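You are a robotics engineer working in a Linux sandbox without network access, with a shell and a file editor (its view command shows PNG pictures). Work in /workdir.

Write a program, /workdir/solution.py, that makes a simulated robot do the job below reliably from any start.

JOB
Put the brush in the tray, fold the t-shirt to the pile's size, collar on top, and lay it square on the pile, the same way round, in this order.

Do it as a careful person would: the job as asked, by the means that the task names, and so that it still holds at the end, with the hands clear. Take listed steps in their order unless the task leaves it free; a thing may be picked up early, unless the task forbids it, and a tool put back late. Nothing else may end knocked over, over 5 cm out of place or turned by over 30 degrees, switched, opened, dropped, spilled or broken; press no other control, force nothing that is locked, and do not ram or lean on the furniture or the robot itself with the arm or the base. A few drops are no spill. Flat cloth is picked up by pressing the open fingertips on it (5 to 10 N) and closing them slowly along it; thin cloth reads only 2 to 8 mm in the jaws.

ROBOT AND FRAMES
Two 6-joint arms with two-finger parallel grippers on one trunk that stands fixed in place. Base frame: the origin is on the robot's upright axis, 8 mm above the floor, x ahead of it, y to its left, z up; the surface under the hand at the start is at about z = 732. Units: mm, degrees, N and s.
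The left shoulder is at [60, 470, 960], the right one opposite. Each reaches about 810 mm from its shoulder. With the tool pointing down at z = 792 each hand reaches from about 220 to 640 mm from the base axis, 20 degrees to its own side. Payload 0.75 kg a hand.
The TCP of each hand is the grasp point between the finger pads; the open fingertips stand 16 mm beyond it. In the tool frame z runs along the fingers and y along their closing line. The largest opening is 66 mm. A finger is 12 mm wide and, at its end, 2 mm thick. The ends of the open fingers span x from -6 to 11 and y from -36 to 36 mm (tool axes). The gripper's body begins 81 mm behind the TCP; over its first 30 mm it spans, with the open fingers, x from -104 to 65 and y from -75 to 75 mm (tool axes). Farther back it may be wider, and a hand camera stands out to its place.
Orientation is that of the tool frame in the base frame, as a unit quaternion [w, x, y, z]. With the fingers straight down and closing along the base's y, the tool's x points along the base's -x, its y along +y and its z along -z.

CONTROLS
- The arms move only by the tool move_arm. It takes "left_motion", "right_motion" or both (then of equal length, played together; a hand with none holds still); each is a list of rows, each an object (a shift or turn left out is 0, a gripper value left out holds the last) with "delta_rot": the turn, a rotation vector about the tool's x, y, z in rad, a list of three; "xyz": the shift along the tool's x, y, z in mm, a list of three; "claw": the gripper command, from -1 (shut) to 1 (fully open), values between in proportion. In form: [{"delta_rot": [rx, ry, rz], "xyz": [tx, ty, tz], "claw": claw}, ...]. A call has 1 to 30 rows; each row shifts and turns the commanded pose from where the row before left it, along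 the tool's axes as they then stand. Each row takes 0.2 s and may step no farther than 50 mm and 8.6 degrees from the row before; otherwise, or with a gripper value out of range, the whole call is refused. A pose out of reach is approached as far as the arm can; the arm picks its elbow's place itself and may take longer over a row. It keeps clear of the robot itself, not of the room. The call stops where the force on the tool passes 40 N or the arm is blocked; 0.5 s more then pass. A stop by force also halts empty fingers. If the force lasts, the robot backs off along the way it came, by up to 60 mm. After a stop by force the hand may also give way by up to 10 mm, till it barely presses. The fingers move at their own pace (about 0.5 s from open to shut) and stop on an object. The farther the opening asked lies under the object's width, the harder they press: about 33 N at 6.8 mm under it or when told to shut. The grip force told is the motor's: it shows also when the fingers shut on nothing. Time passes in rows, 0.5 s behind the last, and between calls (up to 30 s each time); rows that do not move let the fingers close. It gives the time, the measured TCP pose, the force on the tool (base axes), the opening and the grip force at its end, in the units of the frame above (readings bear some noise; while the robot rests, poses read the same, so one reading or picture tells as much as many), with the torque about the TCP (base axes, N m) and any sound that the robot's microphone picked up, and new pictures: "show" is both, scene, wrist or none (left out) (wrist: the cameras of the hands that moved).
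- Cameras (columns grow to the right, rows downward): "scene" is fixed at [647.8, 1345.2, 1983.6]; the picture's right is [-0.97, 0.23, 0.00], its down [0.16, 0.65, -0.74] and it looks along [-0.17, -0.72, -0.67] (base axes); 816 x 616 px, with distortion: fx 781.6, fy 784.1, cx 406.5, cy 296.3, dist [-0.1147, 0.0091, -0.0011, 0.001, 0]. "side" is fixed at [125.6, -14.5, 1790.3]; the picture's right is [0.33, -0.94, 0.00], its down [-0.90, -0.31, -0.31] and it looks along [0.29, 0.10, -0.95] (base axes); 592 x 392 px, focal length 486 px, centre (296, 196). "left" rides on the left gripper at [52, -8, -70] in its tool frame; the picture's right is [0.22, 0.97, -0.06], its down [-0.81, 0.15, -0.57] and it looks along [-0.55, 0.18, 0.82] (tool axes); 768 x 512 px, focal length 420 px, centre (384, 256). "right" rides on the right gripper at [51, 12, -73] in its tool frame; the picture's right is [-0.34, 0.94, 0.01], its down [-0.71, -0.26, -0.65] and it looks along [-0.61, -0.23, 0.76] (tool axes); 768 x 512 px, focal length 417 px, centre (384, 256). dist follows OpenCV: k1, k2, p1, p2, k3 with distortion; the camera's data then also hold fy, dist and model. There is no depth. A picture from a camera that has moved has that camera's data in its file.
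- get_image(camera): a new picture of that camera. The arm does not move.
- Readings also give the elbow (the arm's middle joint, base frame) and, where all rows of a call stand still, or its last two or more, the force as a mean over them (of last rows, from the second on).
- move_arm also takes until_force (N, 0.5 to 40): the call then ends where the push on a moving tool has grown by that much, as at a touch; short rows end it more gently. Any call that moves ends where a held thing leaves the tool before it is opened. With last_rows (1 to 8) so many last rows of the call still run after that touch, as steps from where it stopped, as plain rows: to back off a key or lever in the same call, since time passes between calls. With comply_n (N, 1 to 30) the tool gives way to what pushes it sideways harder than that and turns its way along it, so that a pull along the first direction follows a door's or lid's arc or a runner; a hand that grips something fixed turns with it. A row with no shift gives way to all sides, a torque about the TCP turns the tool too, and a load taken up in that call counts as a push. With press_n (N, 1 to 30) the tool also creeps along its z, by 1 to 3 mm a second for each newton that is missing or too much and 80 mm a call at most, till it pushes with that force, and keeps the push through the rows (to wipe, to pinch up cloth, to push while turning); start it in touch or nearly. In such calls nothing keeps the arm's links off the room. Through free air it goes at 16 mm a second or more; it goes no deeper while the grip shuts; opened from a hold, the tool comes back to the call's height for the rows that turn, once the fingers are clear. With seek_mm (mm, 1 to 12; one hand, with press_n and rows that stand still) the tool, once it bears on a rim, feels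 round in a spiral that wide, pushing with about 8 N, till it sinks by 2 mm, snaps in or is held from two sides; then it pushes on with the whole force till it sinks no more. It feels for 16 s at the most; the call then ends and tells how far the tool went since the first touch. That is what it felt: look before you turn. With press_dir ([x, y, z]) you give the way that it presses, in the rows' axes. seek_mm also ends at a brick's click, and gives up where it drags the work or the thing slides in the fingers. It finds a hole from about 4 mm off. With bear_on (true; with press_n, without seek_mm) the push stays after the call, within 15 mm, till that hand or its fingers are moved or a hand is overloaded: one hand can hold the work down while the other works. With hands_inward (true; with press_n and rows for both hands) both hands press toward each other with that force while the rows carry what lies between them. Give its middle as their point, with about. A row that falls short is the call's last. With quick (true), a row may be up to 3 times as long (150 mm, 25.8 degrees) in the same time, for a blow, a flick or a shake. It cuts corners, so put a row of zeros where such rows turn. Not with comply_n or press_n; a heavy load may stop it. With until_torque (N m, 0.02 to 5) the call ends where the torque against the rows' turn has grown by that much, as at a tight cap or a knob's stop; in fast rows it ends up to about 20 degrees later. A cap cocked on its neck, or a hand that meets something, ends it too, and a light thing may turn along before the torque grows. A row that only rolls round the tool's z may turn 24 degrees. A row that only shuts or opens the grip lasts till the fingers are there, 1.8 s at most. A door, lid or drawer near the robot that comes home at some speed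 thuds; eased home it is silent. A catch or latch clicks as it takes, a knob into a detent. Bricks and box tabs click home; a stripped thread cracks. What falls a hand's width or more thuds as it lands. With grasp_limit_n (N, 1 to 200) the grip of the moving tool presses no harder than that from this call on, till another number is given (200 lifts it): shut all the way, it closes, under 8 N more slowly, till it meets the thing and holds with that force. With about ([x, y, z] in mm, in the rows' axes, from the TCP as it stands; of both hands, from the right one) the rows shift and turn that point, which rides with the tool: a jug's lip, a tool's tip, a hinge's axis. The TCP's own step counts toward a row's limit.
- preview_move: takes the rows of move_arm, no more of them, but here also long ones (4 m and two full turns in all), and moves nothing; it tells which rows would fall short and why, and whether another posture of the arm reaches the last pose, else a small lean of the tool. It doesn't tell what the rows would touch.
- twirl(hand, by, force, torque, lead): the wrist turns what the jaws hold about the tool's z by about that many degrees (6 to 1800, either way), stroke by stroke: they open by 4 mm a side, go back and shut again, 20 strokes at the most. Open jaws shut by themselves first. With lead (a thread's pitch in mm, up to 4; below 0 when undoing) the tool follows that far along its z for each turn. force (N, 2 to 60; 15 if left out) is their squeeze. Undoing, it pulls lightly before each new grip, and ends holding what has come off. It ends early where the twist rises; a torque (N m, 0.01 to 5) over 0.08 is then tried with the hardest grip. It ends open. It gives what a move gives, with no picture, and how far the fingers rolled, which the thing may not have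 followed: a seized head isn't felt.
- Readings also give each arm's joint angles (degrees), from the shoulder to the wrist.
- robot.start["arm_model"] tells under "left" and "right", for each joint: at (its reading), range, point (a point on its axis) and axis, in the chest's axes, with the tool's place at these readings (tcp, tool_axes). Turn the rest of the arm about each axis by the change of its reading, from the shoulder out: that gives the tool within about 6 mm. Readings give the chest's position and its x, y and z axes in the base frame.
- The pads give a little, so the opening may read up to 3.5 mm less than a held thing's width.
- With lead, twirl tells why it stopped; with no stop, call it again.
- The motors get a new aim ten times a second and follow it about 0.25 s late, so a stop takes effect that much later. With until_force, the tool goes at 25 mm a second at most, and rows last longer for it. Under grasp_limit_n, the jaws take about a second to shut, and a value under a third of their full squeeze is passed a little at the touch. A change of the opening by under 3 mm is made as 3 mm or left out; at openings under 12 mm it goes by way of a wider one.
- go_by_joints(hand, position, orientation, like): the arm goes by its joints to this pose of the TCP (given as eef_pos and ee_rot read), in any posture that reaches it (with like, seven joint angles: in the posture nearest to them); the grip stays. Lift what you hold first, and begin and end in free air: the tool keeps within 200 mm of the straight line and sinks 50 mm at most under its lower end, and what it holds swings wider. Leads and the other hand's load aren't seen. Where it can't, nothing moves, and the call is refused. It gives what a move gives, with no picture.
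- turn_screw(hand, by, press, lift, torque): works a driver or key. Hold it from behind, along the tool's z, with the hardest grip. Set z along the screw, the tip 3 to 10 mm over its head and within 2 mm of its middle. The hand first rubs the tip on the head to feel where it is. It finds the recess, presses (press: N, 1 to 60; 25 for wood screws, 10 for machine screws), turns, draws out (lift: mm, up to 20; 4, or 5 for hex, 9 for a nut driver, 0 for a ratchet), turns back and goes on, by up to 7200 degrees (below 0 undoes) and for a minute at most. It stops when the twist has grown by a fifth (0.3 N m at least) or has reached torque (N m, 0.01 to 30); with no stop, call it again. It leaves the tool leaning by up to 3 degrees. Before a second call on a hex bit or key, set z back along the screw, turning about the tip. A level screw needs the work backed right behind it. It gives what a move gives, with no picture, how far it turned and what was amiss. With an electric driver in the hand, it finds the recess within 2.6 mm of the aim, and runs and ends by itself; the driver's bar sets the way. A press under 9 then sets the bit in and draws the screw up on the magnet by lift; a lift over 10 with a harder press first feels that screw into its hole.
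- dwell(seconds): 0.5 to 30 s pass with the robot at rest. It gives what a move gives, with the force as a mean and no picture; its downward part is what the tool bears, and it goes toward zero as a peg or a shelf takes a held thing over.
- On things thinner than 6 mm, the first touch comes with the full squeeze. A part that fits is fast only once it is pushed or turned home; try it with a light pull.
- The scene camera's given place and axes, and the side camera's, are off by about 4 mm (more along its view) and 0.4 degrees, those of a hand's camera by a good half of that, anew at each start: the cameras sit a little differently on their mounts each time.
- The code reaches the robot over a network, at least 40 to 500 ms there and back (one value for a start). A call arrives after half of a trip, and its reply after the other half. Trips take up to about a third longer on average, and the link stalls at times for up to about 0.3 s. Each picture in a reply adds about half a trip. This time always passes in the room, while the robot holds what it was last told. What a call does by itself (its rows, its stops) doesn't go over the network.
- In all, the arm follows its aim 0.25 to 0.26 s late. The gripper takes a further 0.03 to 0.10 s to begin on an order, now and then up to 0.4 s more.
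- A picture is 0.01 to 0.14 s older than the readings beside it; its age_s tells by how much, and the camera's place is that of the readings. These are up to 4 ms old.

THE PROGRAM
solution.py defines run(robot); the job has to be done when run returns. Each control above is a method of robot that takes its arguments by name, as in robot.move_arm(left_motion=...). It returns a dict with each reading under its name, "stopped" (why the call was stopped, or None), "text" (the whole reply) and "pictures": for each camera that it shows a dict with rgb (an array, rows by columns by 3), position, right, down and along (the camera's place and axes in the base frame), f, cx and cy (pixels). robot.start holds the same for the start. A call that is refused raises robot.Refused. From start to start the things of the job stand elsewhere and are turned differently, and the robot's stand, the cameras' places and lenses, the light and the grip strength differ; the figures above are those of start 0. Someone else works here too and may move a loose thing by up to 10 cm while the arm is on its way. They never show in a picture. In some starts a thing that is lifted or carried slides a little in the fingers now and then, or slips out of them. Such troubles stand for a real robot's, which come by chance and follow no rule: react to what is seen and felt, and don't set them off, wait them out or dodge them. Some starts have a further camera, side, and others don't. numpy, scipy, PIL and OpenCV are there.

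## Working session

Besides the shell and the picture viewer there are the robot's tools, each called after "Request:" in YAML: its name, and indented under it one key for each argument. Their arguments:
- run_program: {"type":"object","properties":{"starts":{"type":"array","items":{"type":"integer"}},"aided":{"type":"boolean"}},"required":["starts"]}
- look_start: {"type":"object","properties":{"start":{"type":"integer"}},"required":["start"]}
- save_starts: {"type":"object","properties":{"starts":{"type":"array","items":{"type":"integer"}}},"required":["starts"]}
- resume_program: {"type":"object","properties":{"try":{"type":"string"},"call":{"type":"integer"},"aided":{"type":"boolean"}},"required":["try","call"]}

Start 0 reads:
t: 0.0
left_eef_pos: [373.2, 261.7, 978.3]
left_ee_rot: [-0.009, 0.001, 1.0, 0.005]
left_ft_force: [0.2, 0.0, -0.4]
left_moment: [0.01, -0.04, 0.02]
left_width: 65.9
left_finger_force: 0.1
left_joint angles: [33.6, 5.8, 0.0, 98.5, 0.1, 76.9, 33.4]
left_elbow: [135.2, 420.0, 1251.9]
right_eef_pos: [330.0, -124.8, 1018.3]
right_ee_rot: [-0.008, -0.002, 1.0, -0.01]
right_ft_force: [-1.0, 0.2, -0.5]
right_moment: [-0.02, -0.02, 0.0]
right_width: 65.9
right_finger_force: 0.0
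right_joint angles: [52.0, 16.8, 0.0, 75.6, 0.1, 89.1, 51.7]
right_elbow: [147.9, -357.0, 1230.0]
chest position: [-0.0, 0.1, 960.1]
chest axes: [[1.0, 0.0, 0.0], [0.0, 1.0, 0.0], [0.0, 0.0, 1.0]]
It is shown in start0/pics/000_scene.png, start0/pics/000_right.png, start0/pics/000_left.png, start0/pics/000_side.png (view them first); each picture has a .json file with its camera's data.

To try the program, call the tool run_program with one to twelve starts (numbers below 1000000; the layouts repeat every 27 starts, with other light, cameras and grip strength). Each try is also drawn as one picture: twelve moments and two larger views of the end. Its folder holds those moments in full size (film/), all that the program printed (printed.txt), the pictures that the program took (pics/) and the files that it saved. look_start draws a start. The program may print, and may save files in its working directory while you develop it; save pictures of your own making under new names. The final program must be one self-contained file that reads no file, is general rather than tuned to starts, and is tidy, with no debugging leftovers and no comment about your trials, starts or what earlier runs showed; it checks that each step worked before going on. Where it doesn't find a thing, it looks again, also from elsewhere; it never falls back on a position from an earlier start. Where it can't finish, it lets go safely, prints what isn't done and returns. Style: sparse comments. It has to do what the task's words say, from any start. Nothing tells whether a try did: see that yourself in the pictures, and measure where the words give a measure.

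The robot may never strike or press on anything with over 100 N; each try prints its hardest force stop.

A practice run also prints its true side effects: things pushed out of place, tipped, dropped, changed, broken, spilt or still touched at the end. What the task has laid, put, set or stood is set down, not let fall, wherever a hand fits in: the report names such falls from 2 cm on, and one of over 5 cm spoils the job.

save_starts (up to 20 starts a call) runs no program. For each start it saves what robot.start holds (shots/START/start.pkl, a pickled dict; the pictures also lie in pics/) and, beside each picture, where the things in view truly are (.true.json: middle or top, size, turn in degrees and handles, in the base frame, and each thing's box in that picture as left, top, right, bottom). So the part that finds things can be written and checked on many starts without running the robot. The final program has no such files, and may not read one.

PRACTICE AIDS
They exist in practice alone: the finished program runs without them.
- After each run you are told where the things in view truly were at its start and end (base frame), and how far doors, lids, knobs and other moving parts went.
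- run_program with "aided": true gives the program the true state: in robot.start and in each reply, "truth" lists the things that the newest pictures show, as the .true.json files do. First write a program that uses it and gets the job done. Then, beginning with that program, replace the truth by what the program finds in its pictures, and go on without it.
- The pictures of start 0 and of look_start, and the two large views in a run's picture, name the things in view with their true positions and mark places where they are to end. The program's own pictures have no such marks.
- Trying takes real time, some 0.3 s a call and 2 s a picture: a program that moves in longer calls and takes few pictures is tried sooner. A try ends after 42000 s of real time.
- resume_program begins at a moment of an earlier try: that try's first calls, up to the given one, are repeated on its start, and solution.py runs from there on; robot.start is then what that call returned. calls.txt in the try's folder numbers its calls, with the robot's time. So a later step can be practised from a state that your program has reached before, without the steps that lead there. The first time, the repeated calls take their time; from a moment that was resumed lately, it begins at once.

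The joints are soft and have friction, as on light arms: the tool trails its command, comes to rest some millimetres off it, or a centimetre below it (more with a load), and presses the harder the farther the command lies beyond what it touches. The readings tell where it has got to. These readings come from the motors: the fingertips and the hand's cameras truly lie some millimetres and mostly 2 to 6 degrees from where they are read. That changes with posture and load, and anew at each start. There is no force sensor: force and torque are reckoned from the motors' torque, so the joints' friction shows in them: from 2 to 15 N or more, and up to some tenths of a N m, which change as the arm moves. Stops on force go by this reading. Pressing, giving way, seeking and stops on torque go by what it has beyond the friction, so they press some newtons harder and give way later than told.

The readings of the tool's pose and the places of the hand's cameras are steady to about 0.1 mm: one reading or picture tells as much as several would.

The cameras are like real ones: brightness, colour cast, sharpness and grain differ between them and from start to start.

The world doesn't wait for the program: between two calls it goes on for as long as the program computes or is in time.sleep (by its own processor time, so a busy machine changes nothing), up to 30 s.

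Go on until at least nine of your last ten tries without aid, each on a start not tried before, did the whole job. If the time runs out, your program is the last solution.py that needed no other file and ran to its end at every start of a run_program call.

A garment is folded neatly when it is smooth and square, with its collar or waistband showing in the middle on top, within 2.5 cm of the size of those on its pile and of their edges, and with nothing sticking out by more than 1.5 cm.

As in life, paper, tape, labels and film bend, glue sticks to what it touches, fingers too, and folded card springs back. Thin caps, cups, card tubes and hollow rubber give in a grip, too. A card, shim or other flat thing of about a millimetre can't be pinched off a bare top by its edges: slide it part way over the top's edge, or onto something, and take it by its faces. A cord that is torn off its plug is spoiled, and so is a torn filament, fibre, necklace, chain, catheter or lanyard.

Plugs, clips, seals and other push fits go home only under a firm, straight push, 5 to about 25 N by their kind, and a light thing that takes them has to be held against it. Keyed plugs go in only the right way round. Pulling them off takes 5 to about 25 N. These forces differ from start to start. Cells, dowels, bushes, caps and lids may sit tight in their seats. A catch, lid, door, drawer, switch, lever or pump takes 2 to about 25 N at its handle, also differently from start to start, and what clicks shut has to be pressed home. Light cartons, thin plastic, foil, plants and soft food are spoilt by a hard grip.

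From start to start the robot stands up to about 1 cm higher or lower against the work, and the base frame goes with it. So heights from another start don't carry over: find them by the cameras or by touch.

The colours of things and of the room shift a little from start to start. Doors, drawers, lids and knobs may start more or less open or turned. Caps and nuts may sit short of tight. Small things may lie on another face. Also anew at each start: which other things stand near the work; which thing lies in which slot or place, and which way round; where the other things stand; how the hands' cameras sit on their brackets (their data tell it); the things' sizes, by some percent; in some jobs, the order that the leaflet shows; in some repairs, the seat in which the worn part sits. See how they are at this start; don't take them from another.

```bash
cd /workdir; ls -laR . | head -50; cat start0/pics/*.json; nproc; free -g; python3 -c "import cv2, scipy, numpy; print(cv2.__version__, scipy.__version__, numpy.__version__)"; pip list 2>/dev/null
```

```text
.:
total 16
drwxr-xr-x  4 agent agent 4096 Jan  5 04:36 .
drwxr-xr-x 22 root  root  4096 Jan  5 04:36 ..
drwxr-xr-x  2 agent agent 4096 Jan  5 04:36 pics
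drwxr-xr-x  3 agent agent 4096 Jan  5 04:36 start0

./pics:
total 8
drwxr-xr-x 2 agent agent 4096 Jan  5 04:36 .
drwxr-xr-x 4 agent agent 4096 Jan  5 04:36 ..

./start0:
total 12
drwxr-xr-x 3 agent agent 4096 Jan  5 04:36 .
drwxr-xr-x 4 agent agent 4096 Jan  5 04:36 ..
drwxr-xr-x 2 agent agent 4096 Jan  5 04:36 pics

./start0/pics:
total 1864
drwxr-xr-x 2 agent agent   4096 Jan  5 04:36 .
drwxr-xr-x 3 agent agent   4096 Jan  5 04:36 ..
-rw-r--r-- 1 agent agent    195 Jan  1  1970 000_left.json
-rw-r--r-- 1 agent agent 450046 Jan  1  1970 000_left.png
-rw-r--r-- 1 agent agent    199 Jan  1  1970 000_right.json
-rw-r--r-- 1 agent agent 448221 Jan  1  1970 000_right.png
-rw-r--r-- 1 agent agent    275 Jan  1  1970 000_scene.json
-rw-r--r-- 1 agent agent 674039 Jan  1  1970 000_scene.png
-rw-r--r-- 1 agent agent    194 Jan  1  1970 000_side.json
-rw-r--r-- 1 agent agent 304344 Jan  1  1970 000_side.png
{"position": [323.0, 252.9, 1050.7], "right": [-0.2204, 0.9723, 0.0783], "down": [0.8175, 0.1403, 0.5585], "along": [0.5321, 0.187, -0.8257], "f": 419.6, "cx": 384.0, "cy": 256.0, "age_s": 0.029}{"position": [277.7, -110.1, 1092.7], "right": [0.3391, 0.9402, -0.0293], "down": [0.7242, -0.2411, 0.6461], "along": [0.6004, -0.2403, -0.7627], "f": 416.8, "cx": 384.0, "cy": 256.0, "age_s": 0.032}{"position": [647.8, 1345.2, 1983.6], "right": [-0.9726, 0.2324, 0.0], "down": [0.1556, 0.6511, -0.7429], "along": [-0.1727, -0.7225, -0.6695], "f": 781.6, "cx": 406.5, "cy": 296.3, "fy": 784.1, "dist": [-0.1147, 0.0091, -0.0011, 0.001, 0], "model": "radial", "age_s": 0.024}{"position": [125.6, -14.5, 1790.3], "right": [0.3303, -0.9439, 0.0], "down": [-0.8986, -0.3144, -0.3062], "along": [0.289, 0.1011, -0.952], "f": 485.6, "cx": 296.0, "cy": 196.0, "age_s": 0.021}2
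               total        used        free      shared  buff/cache   available
Mem:               3           0           3           0           0           3
Swap:              0           0           0
4.12.0 1.16.1 2.3.5
```

View /workdir/start0/pics/000_scene.png

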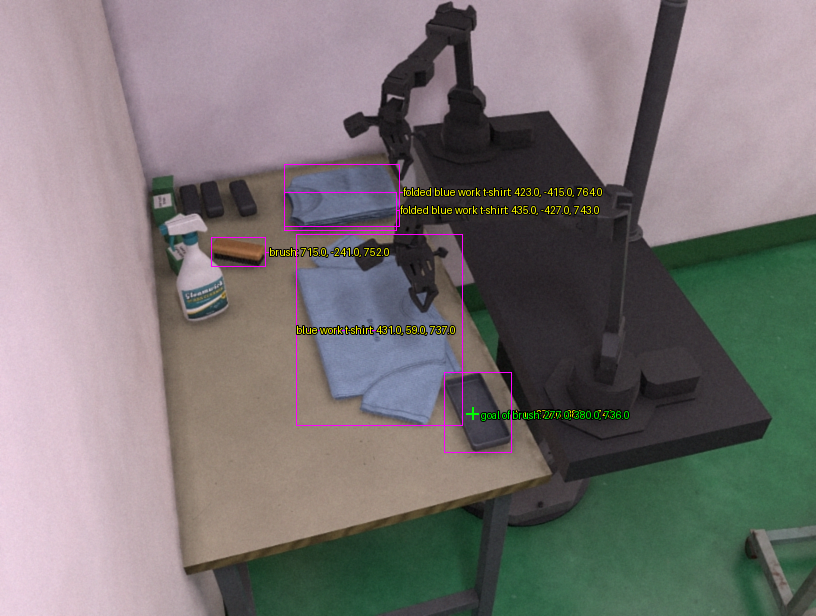

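View /workdir/start0/pics/000_side.png

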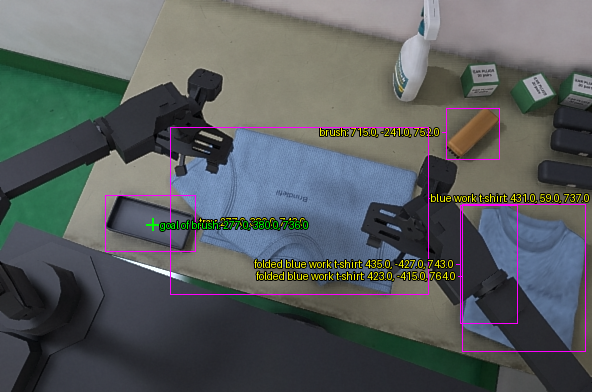

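View /workdir/start0/pics/000_left.png

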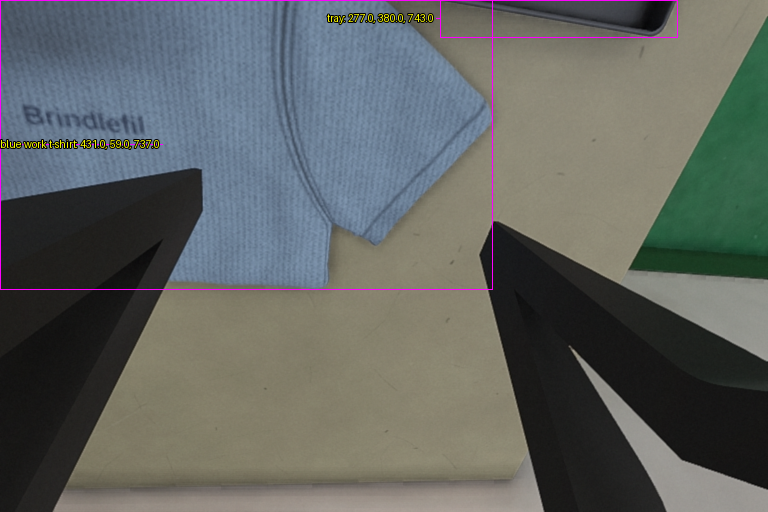

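View /workdir/start0/pics/000_right.png

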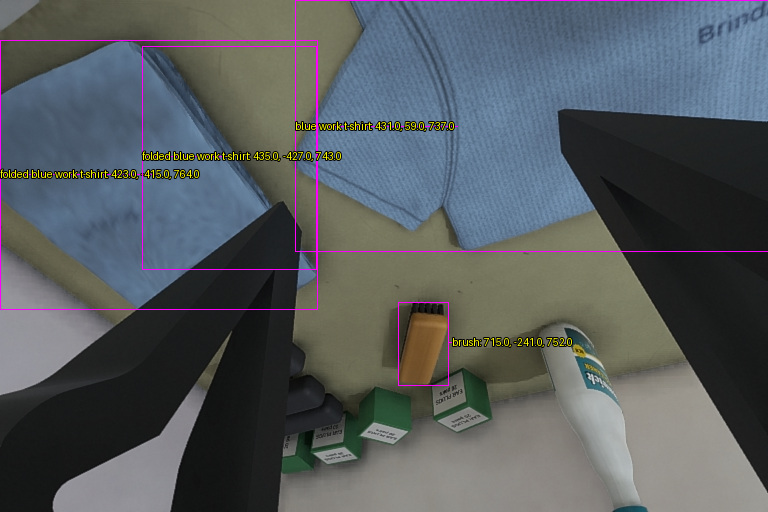

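Request:
save_starts:
  starts: [0,1,2,3,4,5,6,7,8,9,10,11,12,13,14,15,16,17,18,19]

```text
shots/0: start.pkl, pics/000_scene.true.json, pics/000_right.true.json, pics/000_left.true.json, pics/000_side.true.json
shots/1: start.pkl, pics/000_scene.true.json, pics/000_right.true.json, pics/000_left.true.json, pics/000_side.true.json
shots/2: start.pkl, pics/000_scene.true.json, pics/000_right.true.json, pics/000_left.true.json, pics/000_side.true.json
shots/3: start.pkl, pics/000_scene.true.json, pics/000_right.true.json, pics/000_left.true.json, pics/000_side.true.json
shots/4: start.pkl, pics/000_scene.true.json, pics/000_right.true.json, pics/000_left.true.json, pics/000_side.true.json
shots/5: start.pkl, pics/000_scene.true.json, pics/000_right.true.json, pics/000_left.true.json, pics/000_side.true.json
shots/6: start.pkl, pics/000_scene.true.json, pics/000_right.true.json, pics/000_left.true.json, pics/000_side.true.json
shots/7: start.pkl, pics/000_scene.true.json, pics/000_right.true.json, pics/000_left.true.json, pics/000_side.true.json
shots/8: start.pkl, pics/000_scene.true.json, pics/000_right.true.json, pics/000_left.true.json, pics/000_side.true.json
shots/9: start.pkl, pics/000_scene.true.json, pics/000_right.true.json, pics/000_left.true.json, pics/000_side.true.json
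shots/10: start.pkl, pics/000_scene.true.json, pics/000_right.true.json, pics/000_left.true.json, pics/000_side.true.json
shots/11: start.pkl, pics/000_scene.true.json, pics/000_right.true.json, pics/000_left.true.json, pics/000_side.true.json
shots/12: start.pkl, pics/000_scene.true.json, pics/000_right.true.json, pics/000_left.true.json, pics/000_side.true.json
shots/13: start.pkl, pics/000_scene.true.json, pics/000_right.true.json, pics/000_left.true.json, pics/000_side.true.json
shots/14: start.pkl, pics/000_scene.true.json, pics/000_right.true.json, pics/000_left.true.json, pics/000_side.true.json
shots/15: start.pkl, pics/000_scene.true.json, pics/000_right.true.json, pics/000_left.true.json, pics/000_side.true.json
shots/16: start.pkl, pics/000_scene.true.json, pics/000_right.true.json, pics/000_left.true.json, pics/000_side.true.json
shots/17: start.pkl, pics/000_scene.true.json, pics/000_right.true.json, pics/000_left.true.json, pics/000_side.true.json
shots/18: start.pkl, pics/000_scene.true.json, pics/000_right.true.json, pics/000_left.true.json, pics/000_side.true.json
shots/19: start.pkl, pics/000_scene.true.json, pics/000_right.true.json, pics/000_left.true.json, pics/000_side.true.json
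```

```bash
cd /workdir; ls shots/0 shots/0/pics; cat shots/0/pics/000_scene.true.json; echo; python3 -c "
import pickle
d=pickle.load(open('shots/0/start.pkl','rb'))
for k,v in d.items():
    if k=='pictures':
        for c,p in v.items(): print(c,{kk:(vv.shape if kk=='rgb' else vv) for kk,vv in p.items()})
    else: print(repr(k),repr(v))
"
```

```text
shots/0:
pics
start.pkl

shots/0/pics:
000_left.json
000_left.png
000_left.true.json
000_right.json
000_right.png
000_right.true.json
000_scene.json
000_scene.png
000_scene.true.json
000_side.json
000_side.png
000_side.true.json
{"time_s": 0.0, "things": [{"name": "brush", "centre": [715.0, -241.0, 752.0], "size": [45.0, 134.0, 39.0], "yaw": -118.0, "tilt": 0, "foot_top_z": [732.0, 771.0], "box": [211, 237, 265, 266]}, {"name": "tray", "top": [277.0, 380.0, 736.0], "size": [170.0, 73.0], "yaw": -86.0}, {"name": "blue work t-shirt", "centre": [431.0, 59.0, 737.0], "corners": [[555.0, 281.0, 743.0], [274.0, 263.0, 735.0], [301.0, -164.0, 734.0], [582.0, -146.0, 742.0]], "top_z": 748.0, "own_corners": [[301.0, -164.0, 734.0], [274.0, 263.0, 735.0], [377.0, 375.0, 735.0], [417.0, -262.0, 735.0]], "lies_open": 0.59, "neck": [283.0, 49.0, 741.0], "box": [296, 234, 462, 425]}, {"name": "tray", "centre": [277.0, 380.0, 743.0], "size": [180.0, 82.0, 22.0], "yaw": -86.0, "tilt": 0, "foot_top_z": [732.0, 754.0], "box": [444, 372, 511, 452]}, {"name": "folded blue work t-shirt", "centre": [423.0, -415.0, 764.0], "size": [234.0, 303.0, 21.0], "yaw": -88.0, "tilt": 0, "foot_top_z": [753.0, 775.0], "box": [284, 164, 399, 226]}, {"name": "folded blue work t-shirt", "centre": [435.0, -427.0, 743.0], "size": [234.0, 303.0, 21.0], "yaw": -91.0, "tilt": 0, "foot_top_z": [730.0, 755.0], "box": [284, 192, 396, 230]}]}
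'stopped' None
'text' 't: 0.0\nleft_eef_pos: [373.2, 261.7, 978.3]\nleft_ee_rot: [-0.009, 0.001, 1.0, 0.005]\nleft_ft_force: [0.2, 0.0, -0.4]\nleft_moment: [0.01, -0.04, 0.02]\nleft_width: 65.9\nleft_finger_force: 0.1\nleft_joint angles: [33.6, 5.8, 0.0, 98.5, 0.1, 76.9, 33.4]\nleft_elbow: [135.2, 420.0, 1251.9]\nright_eef_pos: [330.0, -124.8, 1018.3]\nright_ee_rot: [-0.008, -0.002, 1.0, -0.01]\nright_ft_force: [-1.0, 0.2, -0.5]\nright_moment: [-0.02, -0.02, 0.0]\nright_width: 65.9\nright_finger_force: 0.0\nright_joint angles: [52.0, 16.8, 0.0, 75.6, 0.1, 89.1, 51.7]\nright_elbow: [147.9, -357.0, 1230.0]\nchest position: [-0.0, 0.1, 960.1]\nchest axes: [[1.0, 0.0, 0.0], [0.0, 1.0, 0.0], [0.0, 0.0, 1.0]]'
't' 0.0
'left_eef_pos' [373.2, 261.7, 978.3]
'left_ee_rot' [-0.009, 0.001, 1.0, 0.005]
'left_ft_force' [0.2, 0.0, -0.4]
'left_moment' [0.01, -0.04, 0.02]
'left_width' 65.9
'left_finger_force' 0.1
'left_joint angles' [33.6, 5.8, 0.0, 98.5, 0.1, 76.9, 33.4]
'left_elbow' [135.2, 420.0, 1251.9]
'right_eef_pos' [330.0, -124.8, 1018.3]
'right_ee_rot' [-0.008, -0.002, 1.0, -0.01]
'right_ft_force' [-1.0, 0.2, -0.5]
'right_moment' [-0.02, -0.02, 0.0]
'right_width' 65.9
'right_finger_force' 0.0
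'right_joint angles' [52.0, 16.8, 0.0, 75.6, 0.1, 89.1, 51.7]
'right_elbow' [147.9, -357.0, 1230.0]
'chest position' [-0.0, 0.1, 960.1]
'chest axes' [[1.0, 0.0, 0.0], [0.0, 1.0, 0.0], [0.0, 0.0, 1.0]]
scene {'position': array([ 647.8, 1345.2, 1983.6]), 'right': array([-0.9726,  0.2324,  0.    ]), 'down': array([ 0.1556,  0.6511, -0.7429]), 'along': array([-0.1727, -0.7225, -0.6695]), 'f': 781.6, 'cx': 406.5, 'cy': 296.3, 'fy': 784.1, 'dist': array([-0.1147,  0.0091, -0.0011,  0.001 ,  0.    ]), 'model': 'radial', 'age_s': 0.024, 'rgb': (616, 816, 3)}
right {'position': array([ 277.7, -110.1, 1092.7]), 'right': array([ 0.3391,  0.9402, -0.0293]), 'down': array([ 0.7242, -0.2411,  0.6461]), 'along': array([ 0.6004, -0.2403, -0.7627]), 'f': 416.8, 'cx': 384.0, 'cy': 256.0, 'age_s': 0.032, 'rgb': (512, 768, 3)}
left {'position': array([ 323. ,  252.9, 1050.7]), 'right': array([-0.2204,  0.9723,  0.0783]), 'down': array([0.8175, 0.1403, 0.5585]), 'along': array([ 0.5321,  0.187 , -0.8257]), 'f': 419.6, 'cx': 384.0, 'cy': 256.0, 'age_s': 0.029, 'rgb': (512, 768, 3)}
side {'position': array([ 125.6,  -14.5, 1790.3]), 'right': array([ 0.3303, -0.9439,  0.    ]), 'down': array([-0.8986, -0.3144, -0.3062]), 'along': array([ 0.289 ,  0.1011, -0.952 ]), 'f': 485.6, 'cx': 296.0, 'cy': 196.0, 'age_s': 0.021, 'rgb': (392, 592, 3)}
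'arm_model' {'left': {'at': [33.57, 5.85, 0.0, 98.53, 0.07, 76.86, 33.41], 'range': [[-175.0, 175.0], [-104.0, 70.0], [0.0, 0.0], [2.0, 178.0], [-175.0, 175.0], [-105.0, 126.0], [-175.0, 175.0]], 'point': [[60.0, 470.0, -48.1], [60.0, 470.0, 0.0], [60.0, 470.0, 0.0], [134.8, 420.3, 292.4], [296.2, 313.2, 242.7], [377.0, 259.6, 217.9], [375.0, 260.8, 113.1]], 'axis': [[0.0, 0.0, -1.0], [0.553, 0.8332, 0.0], [0.0, 0.0, 0.0], [0.553, 0.8332, 0.0], [-0.8071, 0.5357, 0.2484], [0.5527, 0.8334, -0.0012], [0.0187, -0.0109, 0.9998]], 'slides': [False, False, False, False, False, False, False], 'tcp': [373.3, 261.8, 18.2], 'tool_axes': [[-0.9998, 0.0016, 0.018], [0.0018, 0.9999, 0.0109], [-0.0179, 0.0109, -0.9998]]}, 'right': {'at': [51.95, 16.75, 0.0, 75.56, 0.07, 89.13, 51.69], 'range': [[-175.0, 175.0], [-104.0, 70.0], [0.0, 0.0], [2.0, 178.0], [-175.0, 175.0], [-105.0, 126.0], [-175.0, 175.0]], 'point': [[60.0, -470.0, -48.0], [60.0, -470.0, 0.0], [60.0, -470.0, 0.0], [148.4, -357.0, 270.1], [271.6, -199.6, 262.0], [333.2, -120.9, 258.0], [331.4, -122.9, 153.3]], 'axis': [[0.0, 0.0, 1.0], [-0.7875, 0.6163, 0.0], [0.0, 0.0, 0.0], [-0.7875, 0.6163, 0.0], [0.6158, 0.7869, -0.0403], [-0.7875, 0.6163, 0.0012], [-0.0165, -0.0192, -0.9997]], 'slides': [False, False, False, False, False, False, False], 'tcp': [329.9, -124.8, 58.3], 'tool_axes': [[-0.9999, -0.0037, 0.0158], [-0.004, 0.9998, -0.0191], [-0.0157, -0.0191, -0.9997]]}}
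```

```bash
cd /workdir; mkdir -p dev; cat > dev/mont.py <<'E'
import cv2, numpy as np, sys
def mont(ims, cols, out, scale=1.0, labels=None):
    ims=[cv2.imread(i) if isinstance(i,str) else i for i in ims]
    ims=[cv2.resize(i,None,fx=scale,fy=scale,interpolation=cv2.INTER_AREA) for i in ims]
    h=max(i.shape[0] for i in ims); w=max(i.shape[1] for i in ims)
    rows=(len(ims)+cols-1)//cols
    M=np.zeros((rows*h,cols*w,3),np.uint8)
    for k,i in enumerate(ims):
        if i.ndim==2: i=cv2.cvtColor(i,cv2.COLOR_GRAY2BGR)
        M[k//cols*h:k//cols*h+i.shape[0],k%cols*w:k%cols*w+i.shape[1]]=i
        if labels: cv2.putText(M,str(labels[k]),(k%cols*w+5,k//cols*h+20),0,0.6,(0,255,255),2)
    cv2.imwrite(out,M)
if __name__=='__main__':
    mont(sys.argv[4:],int(sys.argv[2]),sys.argv[1],float(sys.argv[3]),[s.split('/')[-1][:-4] for s in sys.argv[4:]])
E
python3 -c "
import sys; sys.path.insert(0,'dev')
from mont import *
mont([f'shots/{i}/pics/000_scene.png' for i in range(0,9)],3,'/tmp/a.png',0.75,list(range(9)))
mont([f'shots/{i}/pics/000_scene.png' for i in range(9,20)],4,'/tmp/b.png',0.6,list(range(9,20)))
mont([f'shots/{i}/pics/000_side.png' for i in range(0,20)],4,'/tmp/c.png',0.8,list(range(20)))
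"
```

```text
(no output)
```

View /tmp/a.png

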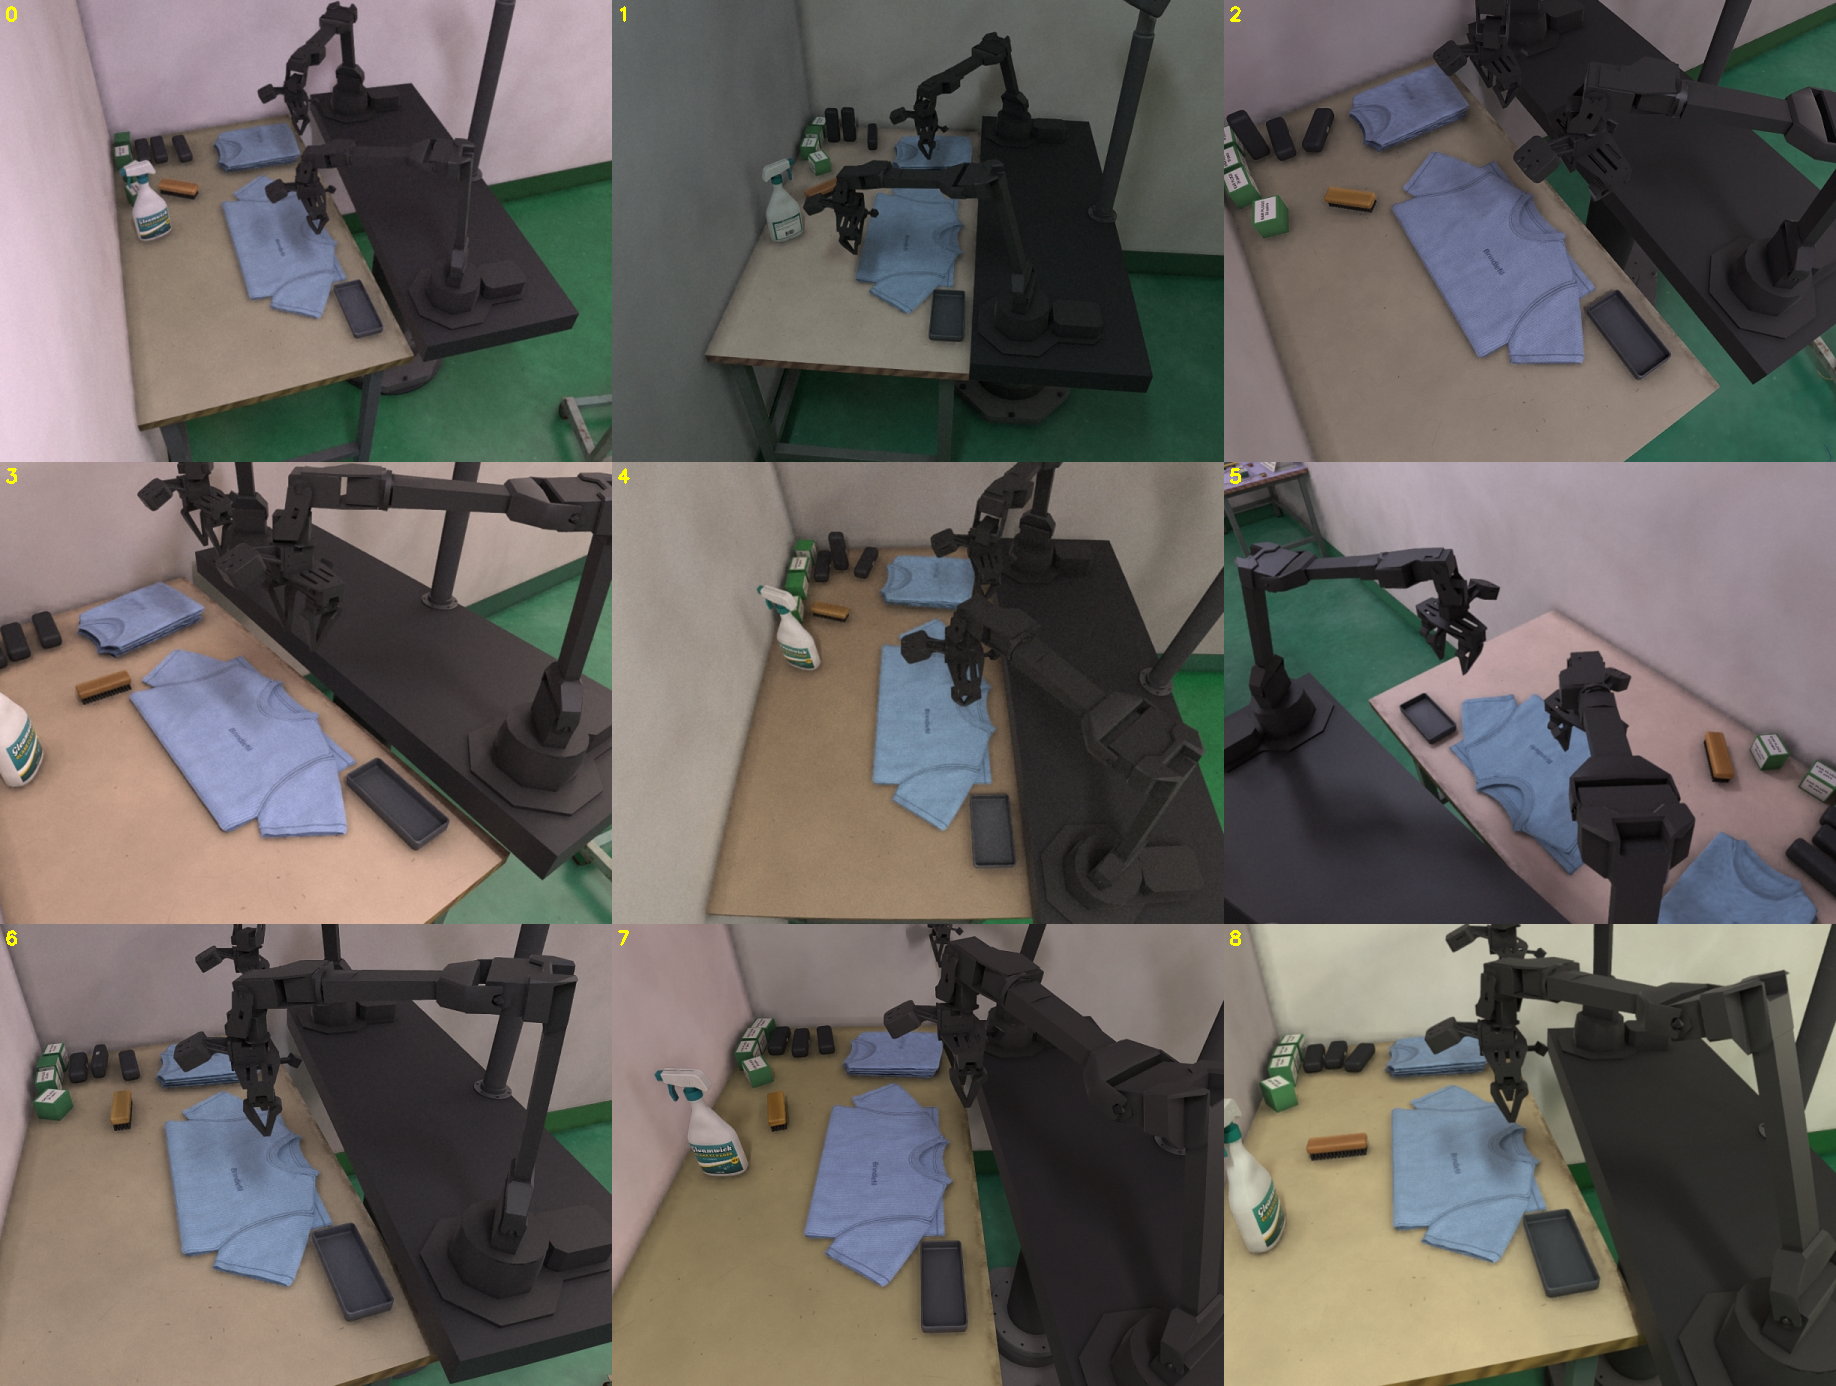

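View /tmp/b.png

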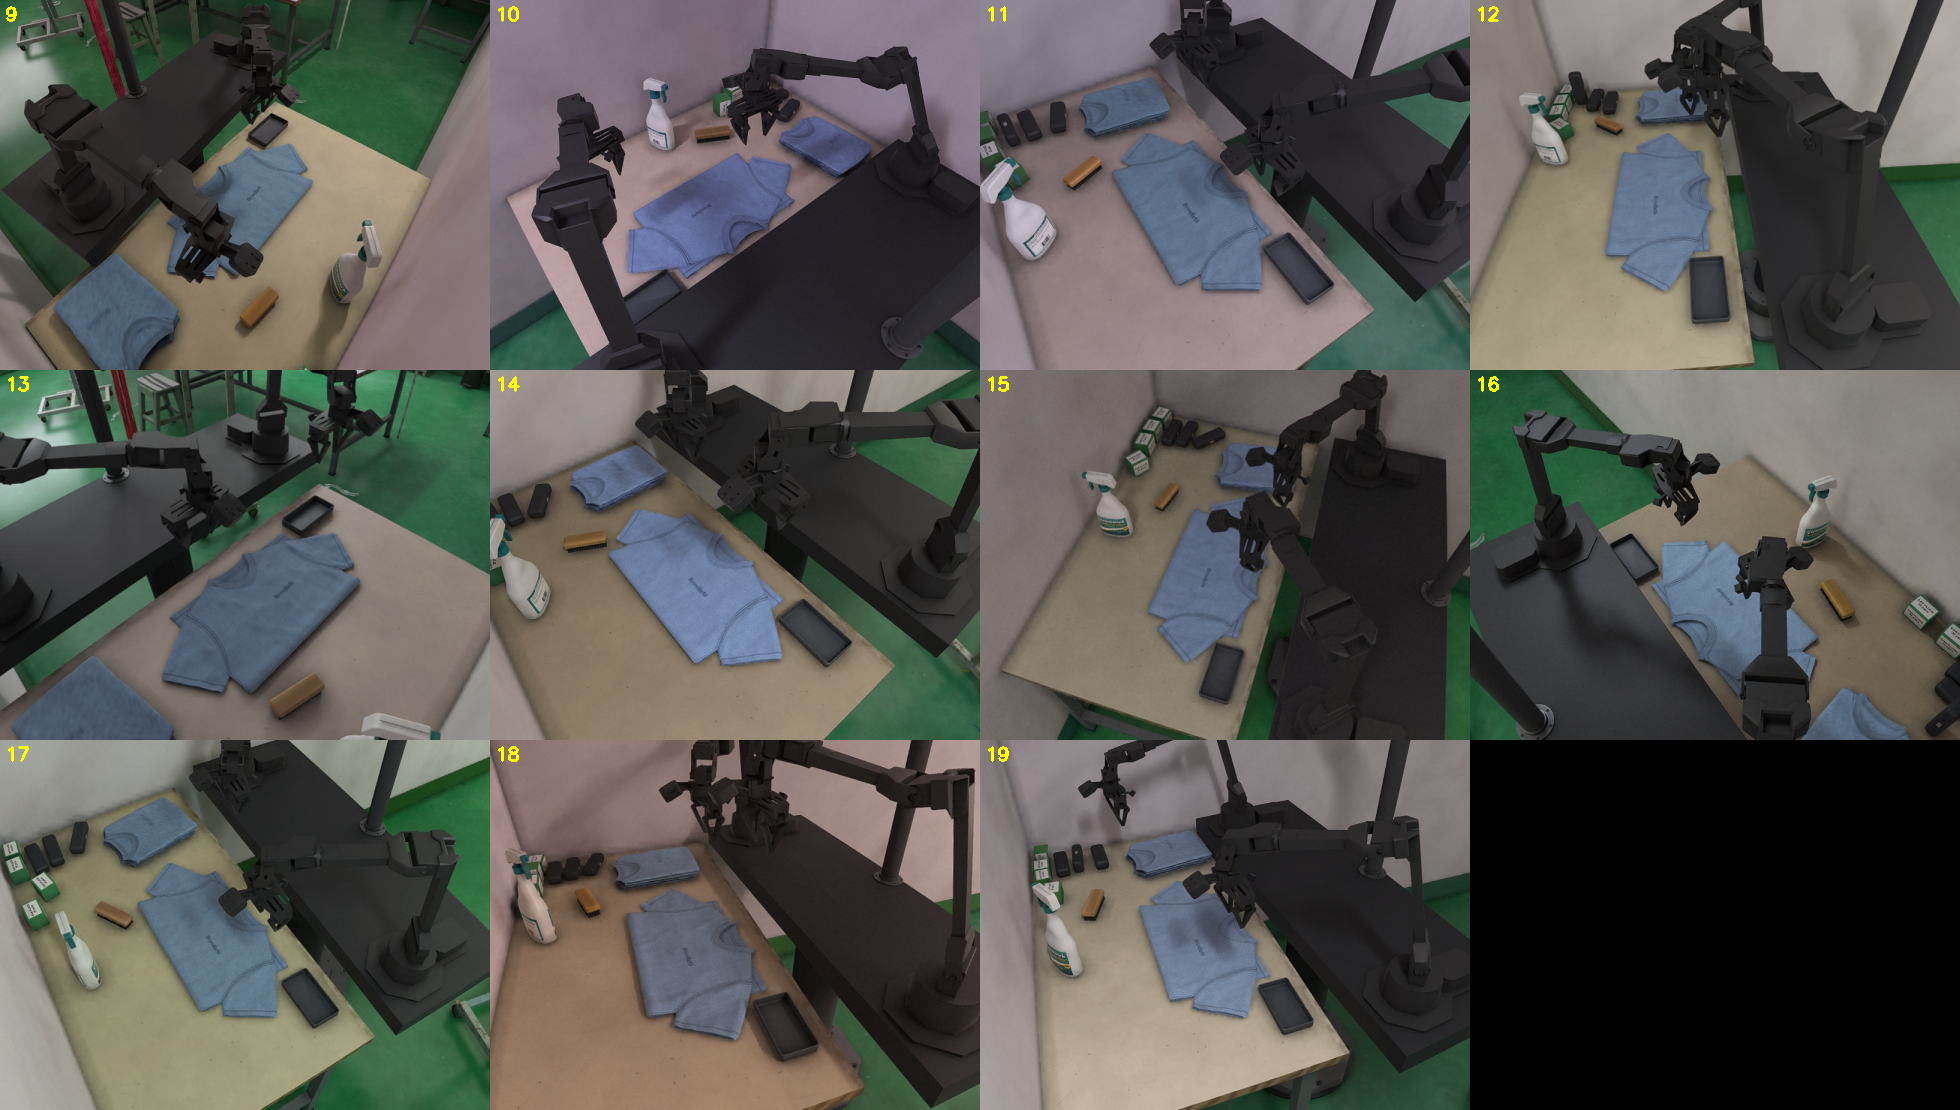

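View /tmp/c.png

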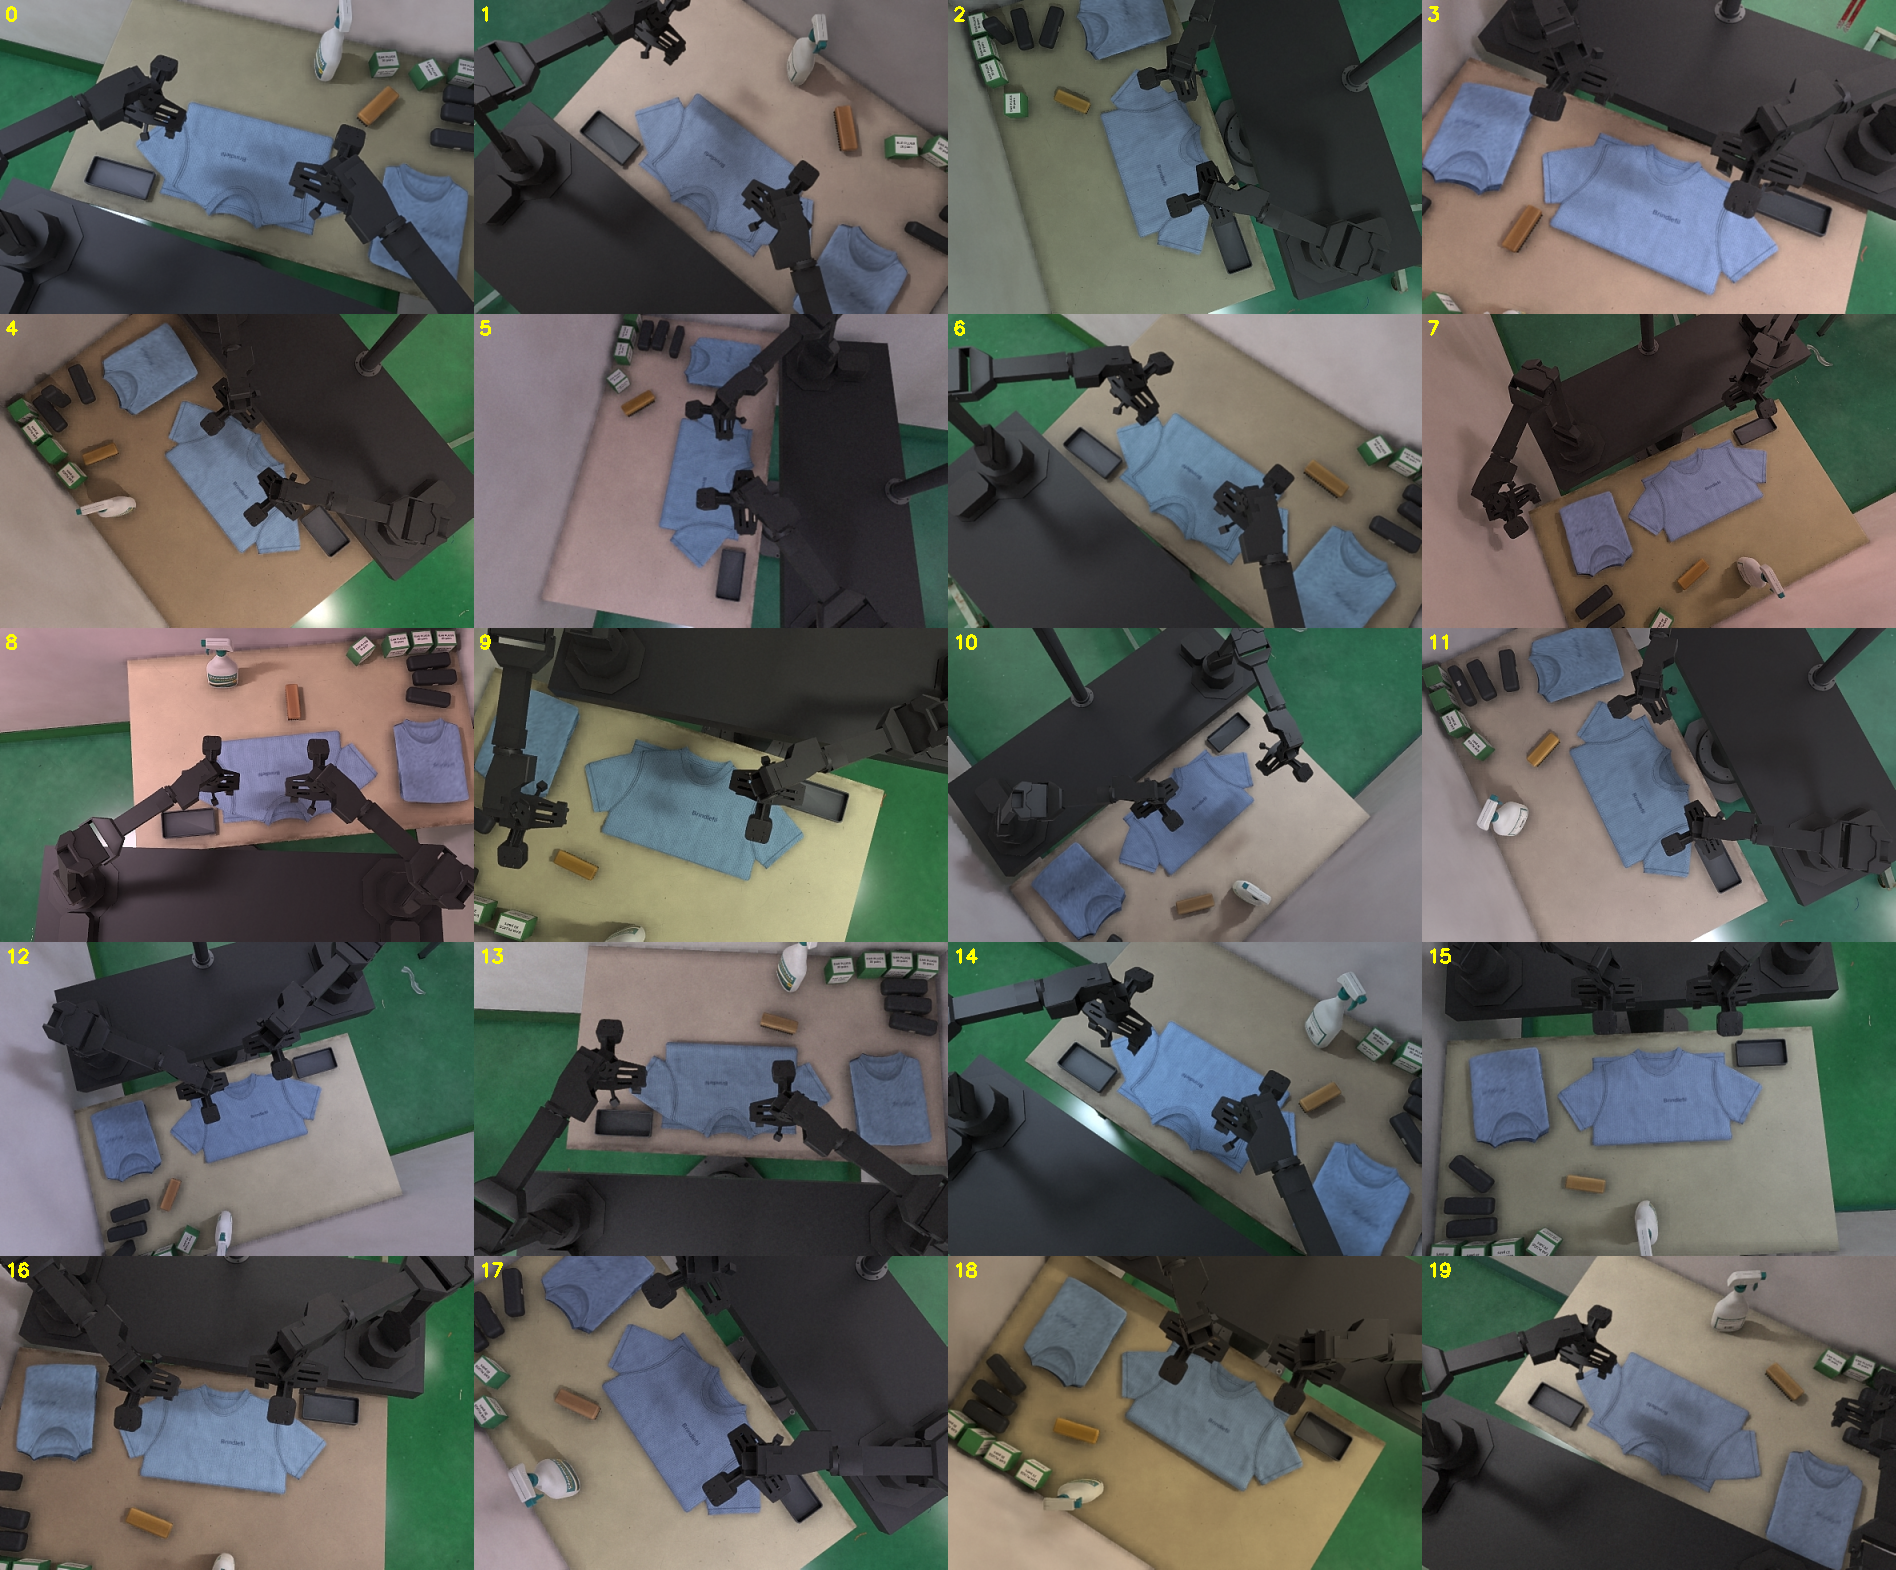

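Request:
save_starts:
  starts: [20,21,22,23,24,25,26,27,28,29,30,31,32,33,34,35,36,37,38,39]

```text
shots/20: start.pkl, pics/000_scene.true.json, pics/000_right.true.json, pics/000_left.true.json, pics/000_side.true.json
shots/21: start.pkl, pics/000_scene.true.json, pics/000_right.true.json, pics/000_left.true.json, pics/000_side.true.json
shots/22: start.pkl, pics/000_scene.true.json, pics/000_right.true.json, pics/000_left.true.json, pics/000_side.true.json
shots/23: start.pkl, pics/000_scene.true.json, pics/000_right.true.json, pics/000_left.true.json, pics/000_side.true.json
shots/24: start.pkl, pics/000_scene.true.json, pics/000_right.true.json, pics/000_left.true.json, pics/000_side.true.json
shots/25: start.pkl, pics/000_scene.true.json, pics/000_right.true.json, pics/000_left.true.json, pics/000_side.true.json
shots/26: start.pkl, pics/000_scene.true.json, pics/000_right.true.json, pics/000_left.true.json, pics/000_side.true.json
shots/27: start.pkl, pics/000_scene.true.json, pics/000_right.true.json, pics/000_left.true.json, pics/000_side.true.json
shots/28: start.pkl, pics/000_scene.true.json, pics/000_right.true.json, pics/000_left.true.json, pics/000_side.true.json
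shots/29: start.pkl, pics/000_scene.true.json, pics/000_right.true.json, pics/000_left.true.json, pics/000_side.true.json
shots/30: start.pkl, pics/000_scene.true.json, pics/000_right.true.json, pics/000_left.true.json, pics/000_side.true.json
shots/31: start.pkl, pics/000_scene.true.json, pics/000_right.true.json, pics/000_left.true.json, pics/000_side.true.json
shots/32: start.pkl, pics/000_scene.true.json, pics/000_right.true.json, pics/000_left.true.json, pics/000_side.true.json
shots/33: start.pkl, pics/000_scene.true.json, pics/000_right.true.json, pics/000_left.true.json, pics/000_side.true.json
shots/34: start.pkl, pics/000_scene.true.json, pics/000_right.true.json, pics/000_left.true.json, pics/000_side.true.json
shots/35: start.pkl, pics/000_scene.true.json, pics/000_right.true.json, pics/000_left.true.json, pics/000_side.true.json
shots/36: start.pkl, pics/000_scene.true.json, pics/000_right.true.json, pics/000_left.true.json, pics/000_side.true.json
shots/37: start.pkl, pics/000_scene.true.json, pics/000_right.true.json, pics/000_left.true.json, pics/000_side.true.json
shots/38: start.pkl, pics/000_scene.true.json, pics/000_right.true.json, pics/000_left.true.json, pics/000_side.true.json
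shots/39: start.pkl, pics/000_scene.true.json, pics/000_right.true.json, pics/000_left.true.json, pics/000_side.true.json
```

```bash
cd /workdir; cat > dev/truth.py <<'E'
import json,glob,pickle,numpy as np
def truth(i):
    T={}
    for f in sorted(glob.glob(f'/workdir/shots/{i}/pics/*.true.json')):
        for t in json.load(open(f))['things']:
            n=t['name']
            if n=='tray' and 'top' in t: n='traytop'
            if n.startswith('folded'): n='pile%d'%t['centre'][2]
            if n=='blue work t-shirt': n='shirt'
            T[n]=t
    ps=sorted(k for k in T if k.startswith('pile'))
    T['piles']=[T.pop(k) for k in ps]
    return T
def start(i): return pickle.load(open(f'/workdir/shots/{i}/start.pkl','rb'))
if __name__=='__main__':
  for i in range(30):
    T=truth(i); s=T['shirt']; c=np.array(s['corners']); o=np.array(s['own_corners'])
    I=lambda v:[int(x) for x in v]
    print(i,[k for k in T if k not in('shirt','tray','traytop','brush','piles')],'B',I(T['brush']['centre']),I(T['brush']['size']),T['brush']['yaw'],T['brush']['tilt'],'T',I(T['tray']['centre']),I(T['tray']['size']),T['tray']['yaw'],'S',I(s['centre']),'L%d W%d span%d'%(np.linalg.norm(c[0]-c[1]),np.linalg.norm(c[1]-c[2]),np.linalg.norm(o[2]-o[3])),I(s['neck']),s['top_z'],'P',[(I(p['centre']),p['yaw']) for p in T['piles']],I(T['piles'][-1]['size']))
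E
python3 dev/truth.py
```

```text
0 [] B [715, -241, 752] [45, 134, 39] -118.0 0 T [277, 380, 743] [180, 82, 22] -86.0 S [431, 59, 737] L281 W427 span638 [283, 49, 741] 748.0 P [([435, -427, 743], -91.0), ([423, -415, 764], -88.0)] [234, 303, 21]
1 ['spray bottle'] B [708, -141, 763] [45, 134, 39] 135.0 0 T [243, 384, 755] [169, 89, 23] -89.0 S [383, 57, 748] L280 W428 span638 [235, 54, 752] 759.0 P [([372, -415, 754], -88.0), ([356, -409, 775], -85.0)] [234, 303, 21]
2 [] B [691, -199, 765] [40, 118, 34] 50.0 0 T [317, 397, 760] [170, 83, 24] -87.0 S [466, 74, 752] L280 W428 span638 [318, 67, 756] 764.0 P [([467, -437, 758], -90.0), ([454, -426, 780], -88.0)] [234, 303, 21]
3 [] B [577, -223, 753] [39, 116, 34] 88.0 0 T [246, 360, 749] [179, 80, 25] -88.0 S [393, 35, 741] L281 W428 span638 [245, 30, 745] 752.0 P [([410, -462, 768], -78.0)] [234, 303, 21]Traceback (most recent call last):
  File "/workdir/dev/truth.py", line 19, in <module>
    print(i,[k for k in T if k not in('shirt','tray','traytop','brush','piles')],'B',I(T['brush']['centre']),I(T['brush']['size']),T['brush']['yaw'],T['brush']['tilt'],'T',I(T['tray']['centre']),I(T['tray']['size']),T['tray']['yaw'],'S',I(s['centre']),'L%d W%d span%d'%(np.linalg.norm(c[0]-c[1]),np.linalg.norm(c[1]-c[2]),np.linalg.norm(o[2]-o[3])),I(s['neck']),s['top_z'],'P',[(I(p['centre']),p['yaw']) for p in T['piles']],I(T['piles'][-1]['size']))
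                                                                                                                                                                                                                                                                                                                                                                                                                                           ~~~~~~~~~~^^^^
IndexError: list index out of range
```

```bash
cd /workdir; python3 -c "
import sys; sys.path.insert(0,'dev')
from mont import *
a=cv2.imread('shots/13/pics/000_scene.png')[230:580,230:640]
b=cv2.imread('shots/3/pics/000_scene.png')[140:520,80:490]
c=cv2.imread('shots/15/pics/000_side.png')[100:300,40:450]
d=cv2.imread('shots/3/pics/000_side.png')[90:380,0:450]
mont([a,b,c,d],2,'/tmp/a.png',2.0)
"
```

```text
(no output)
```

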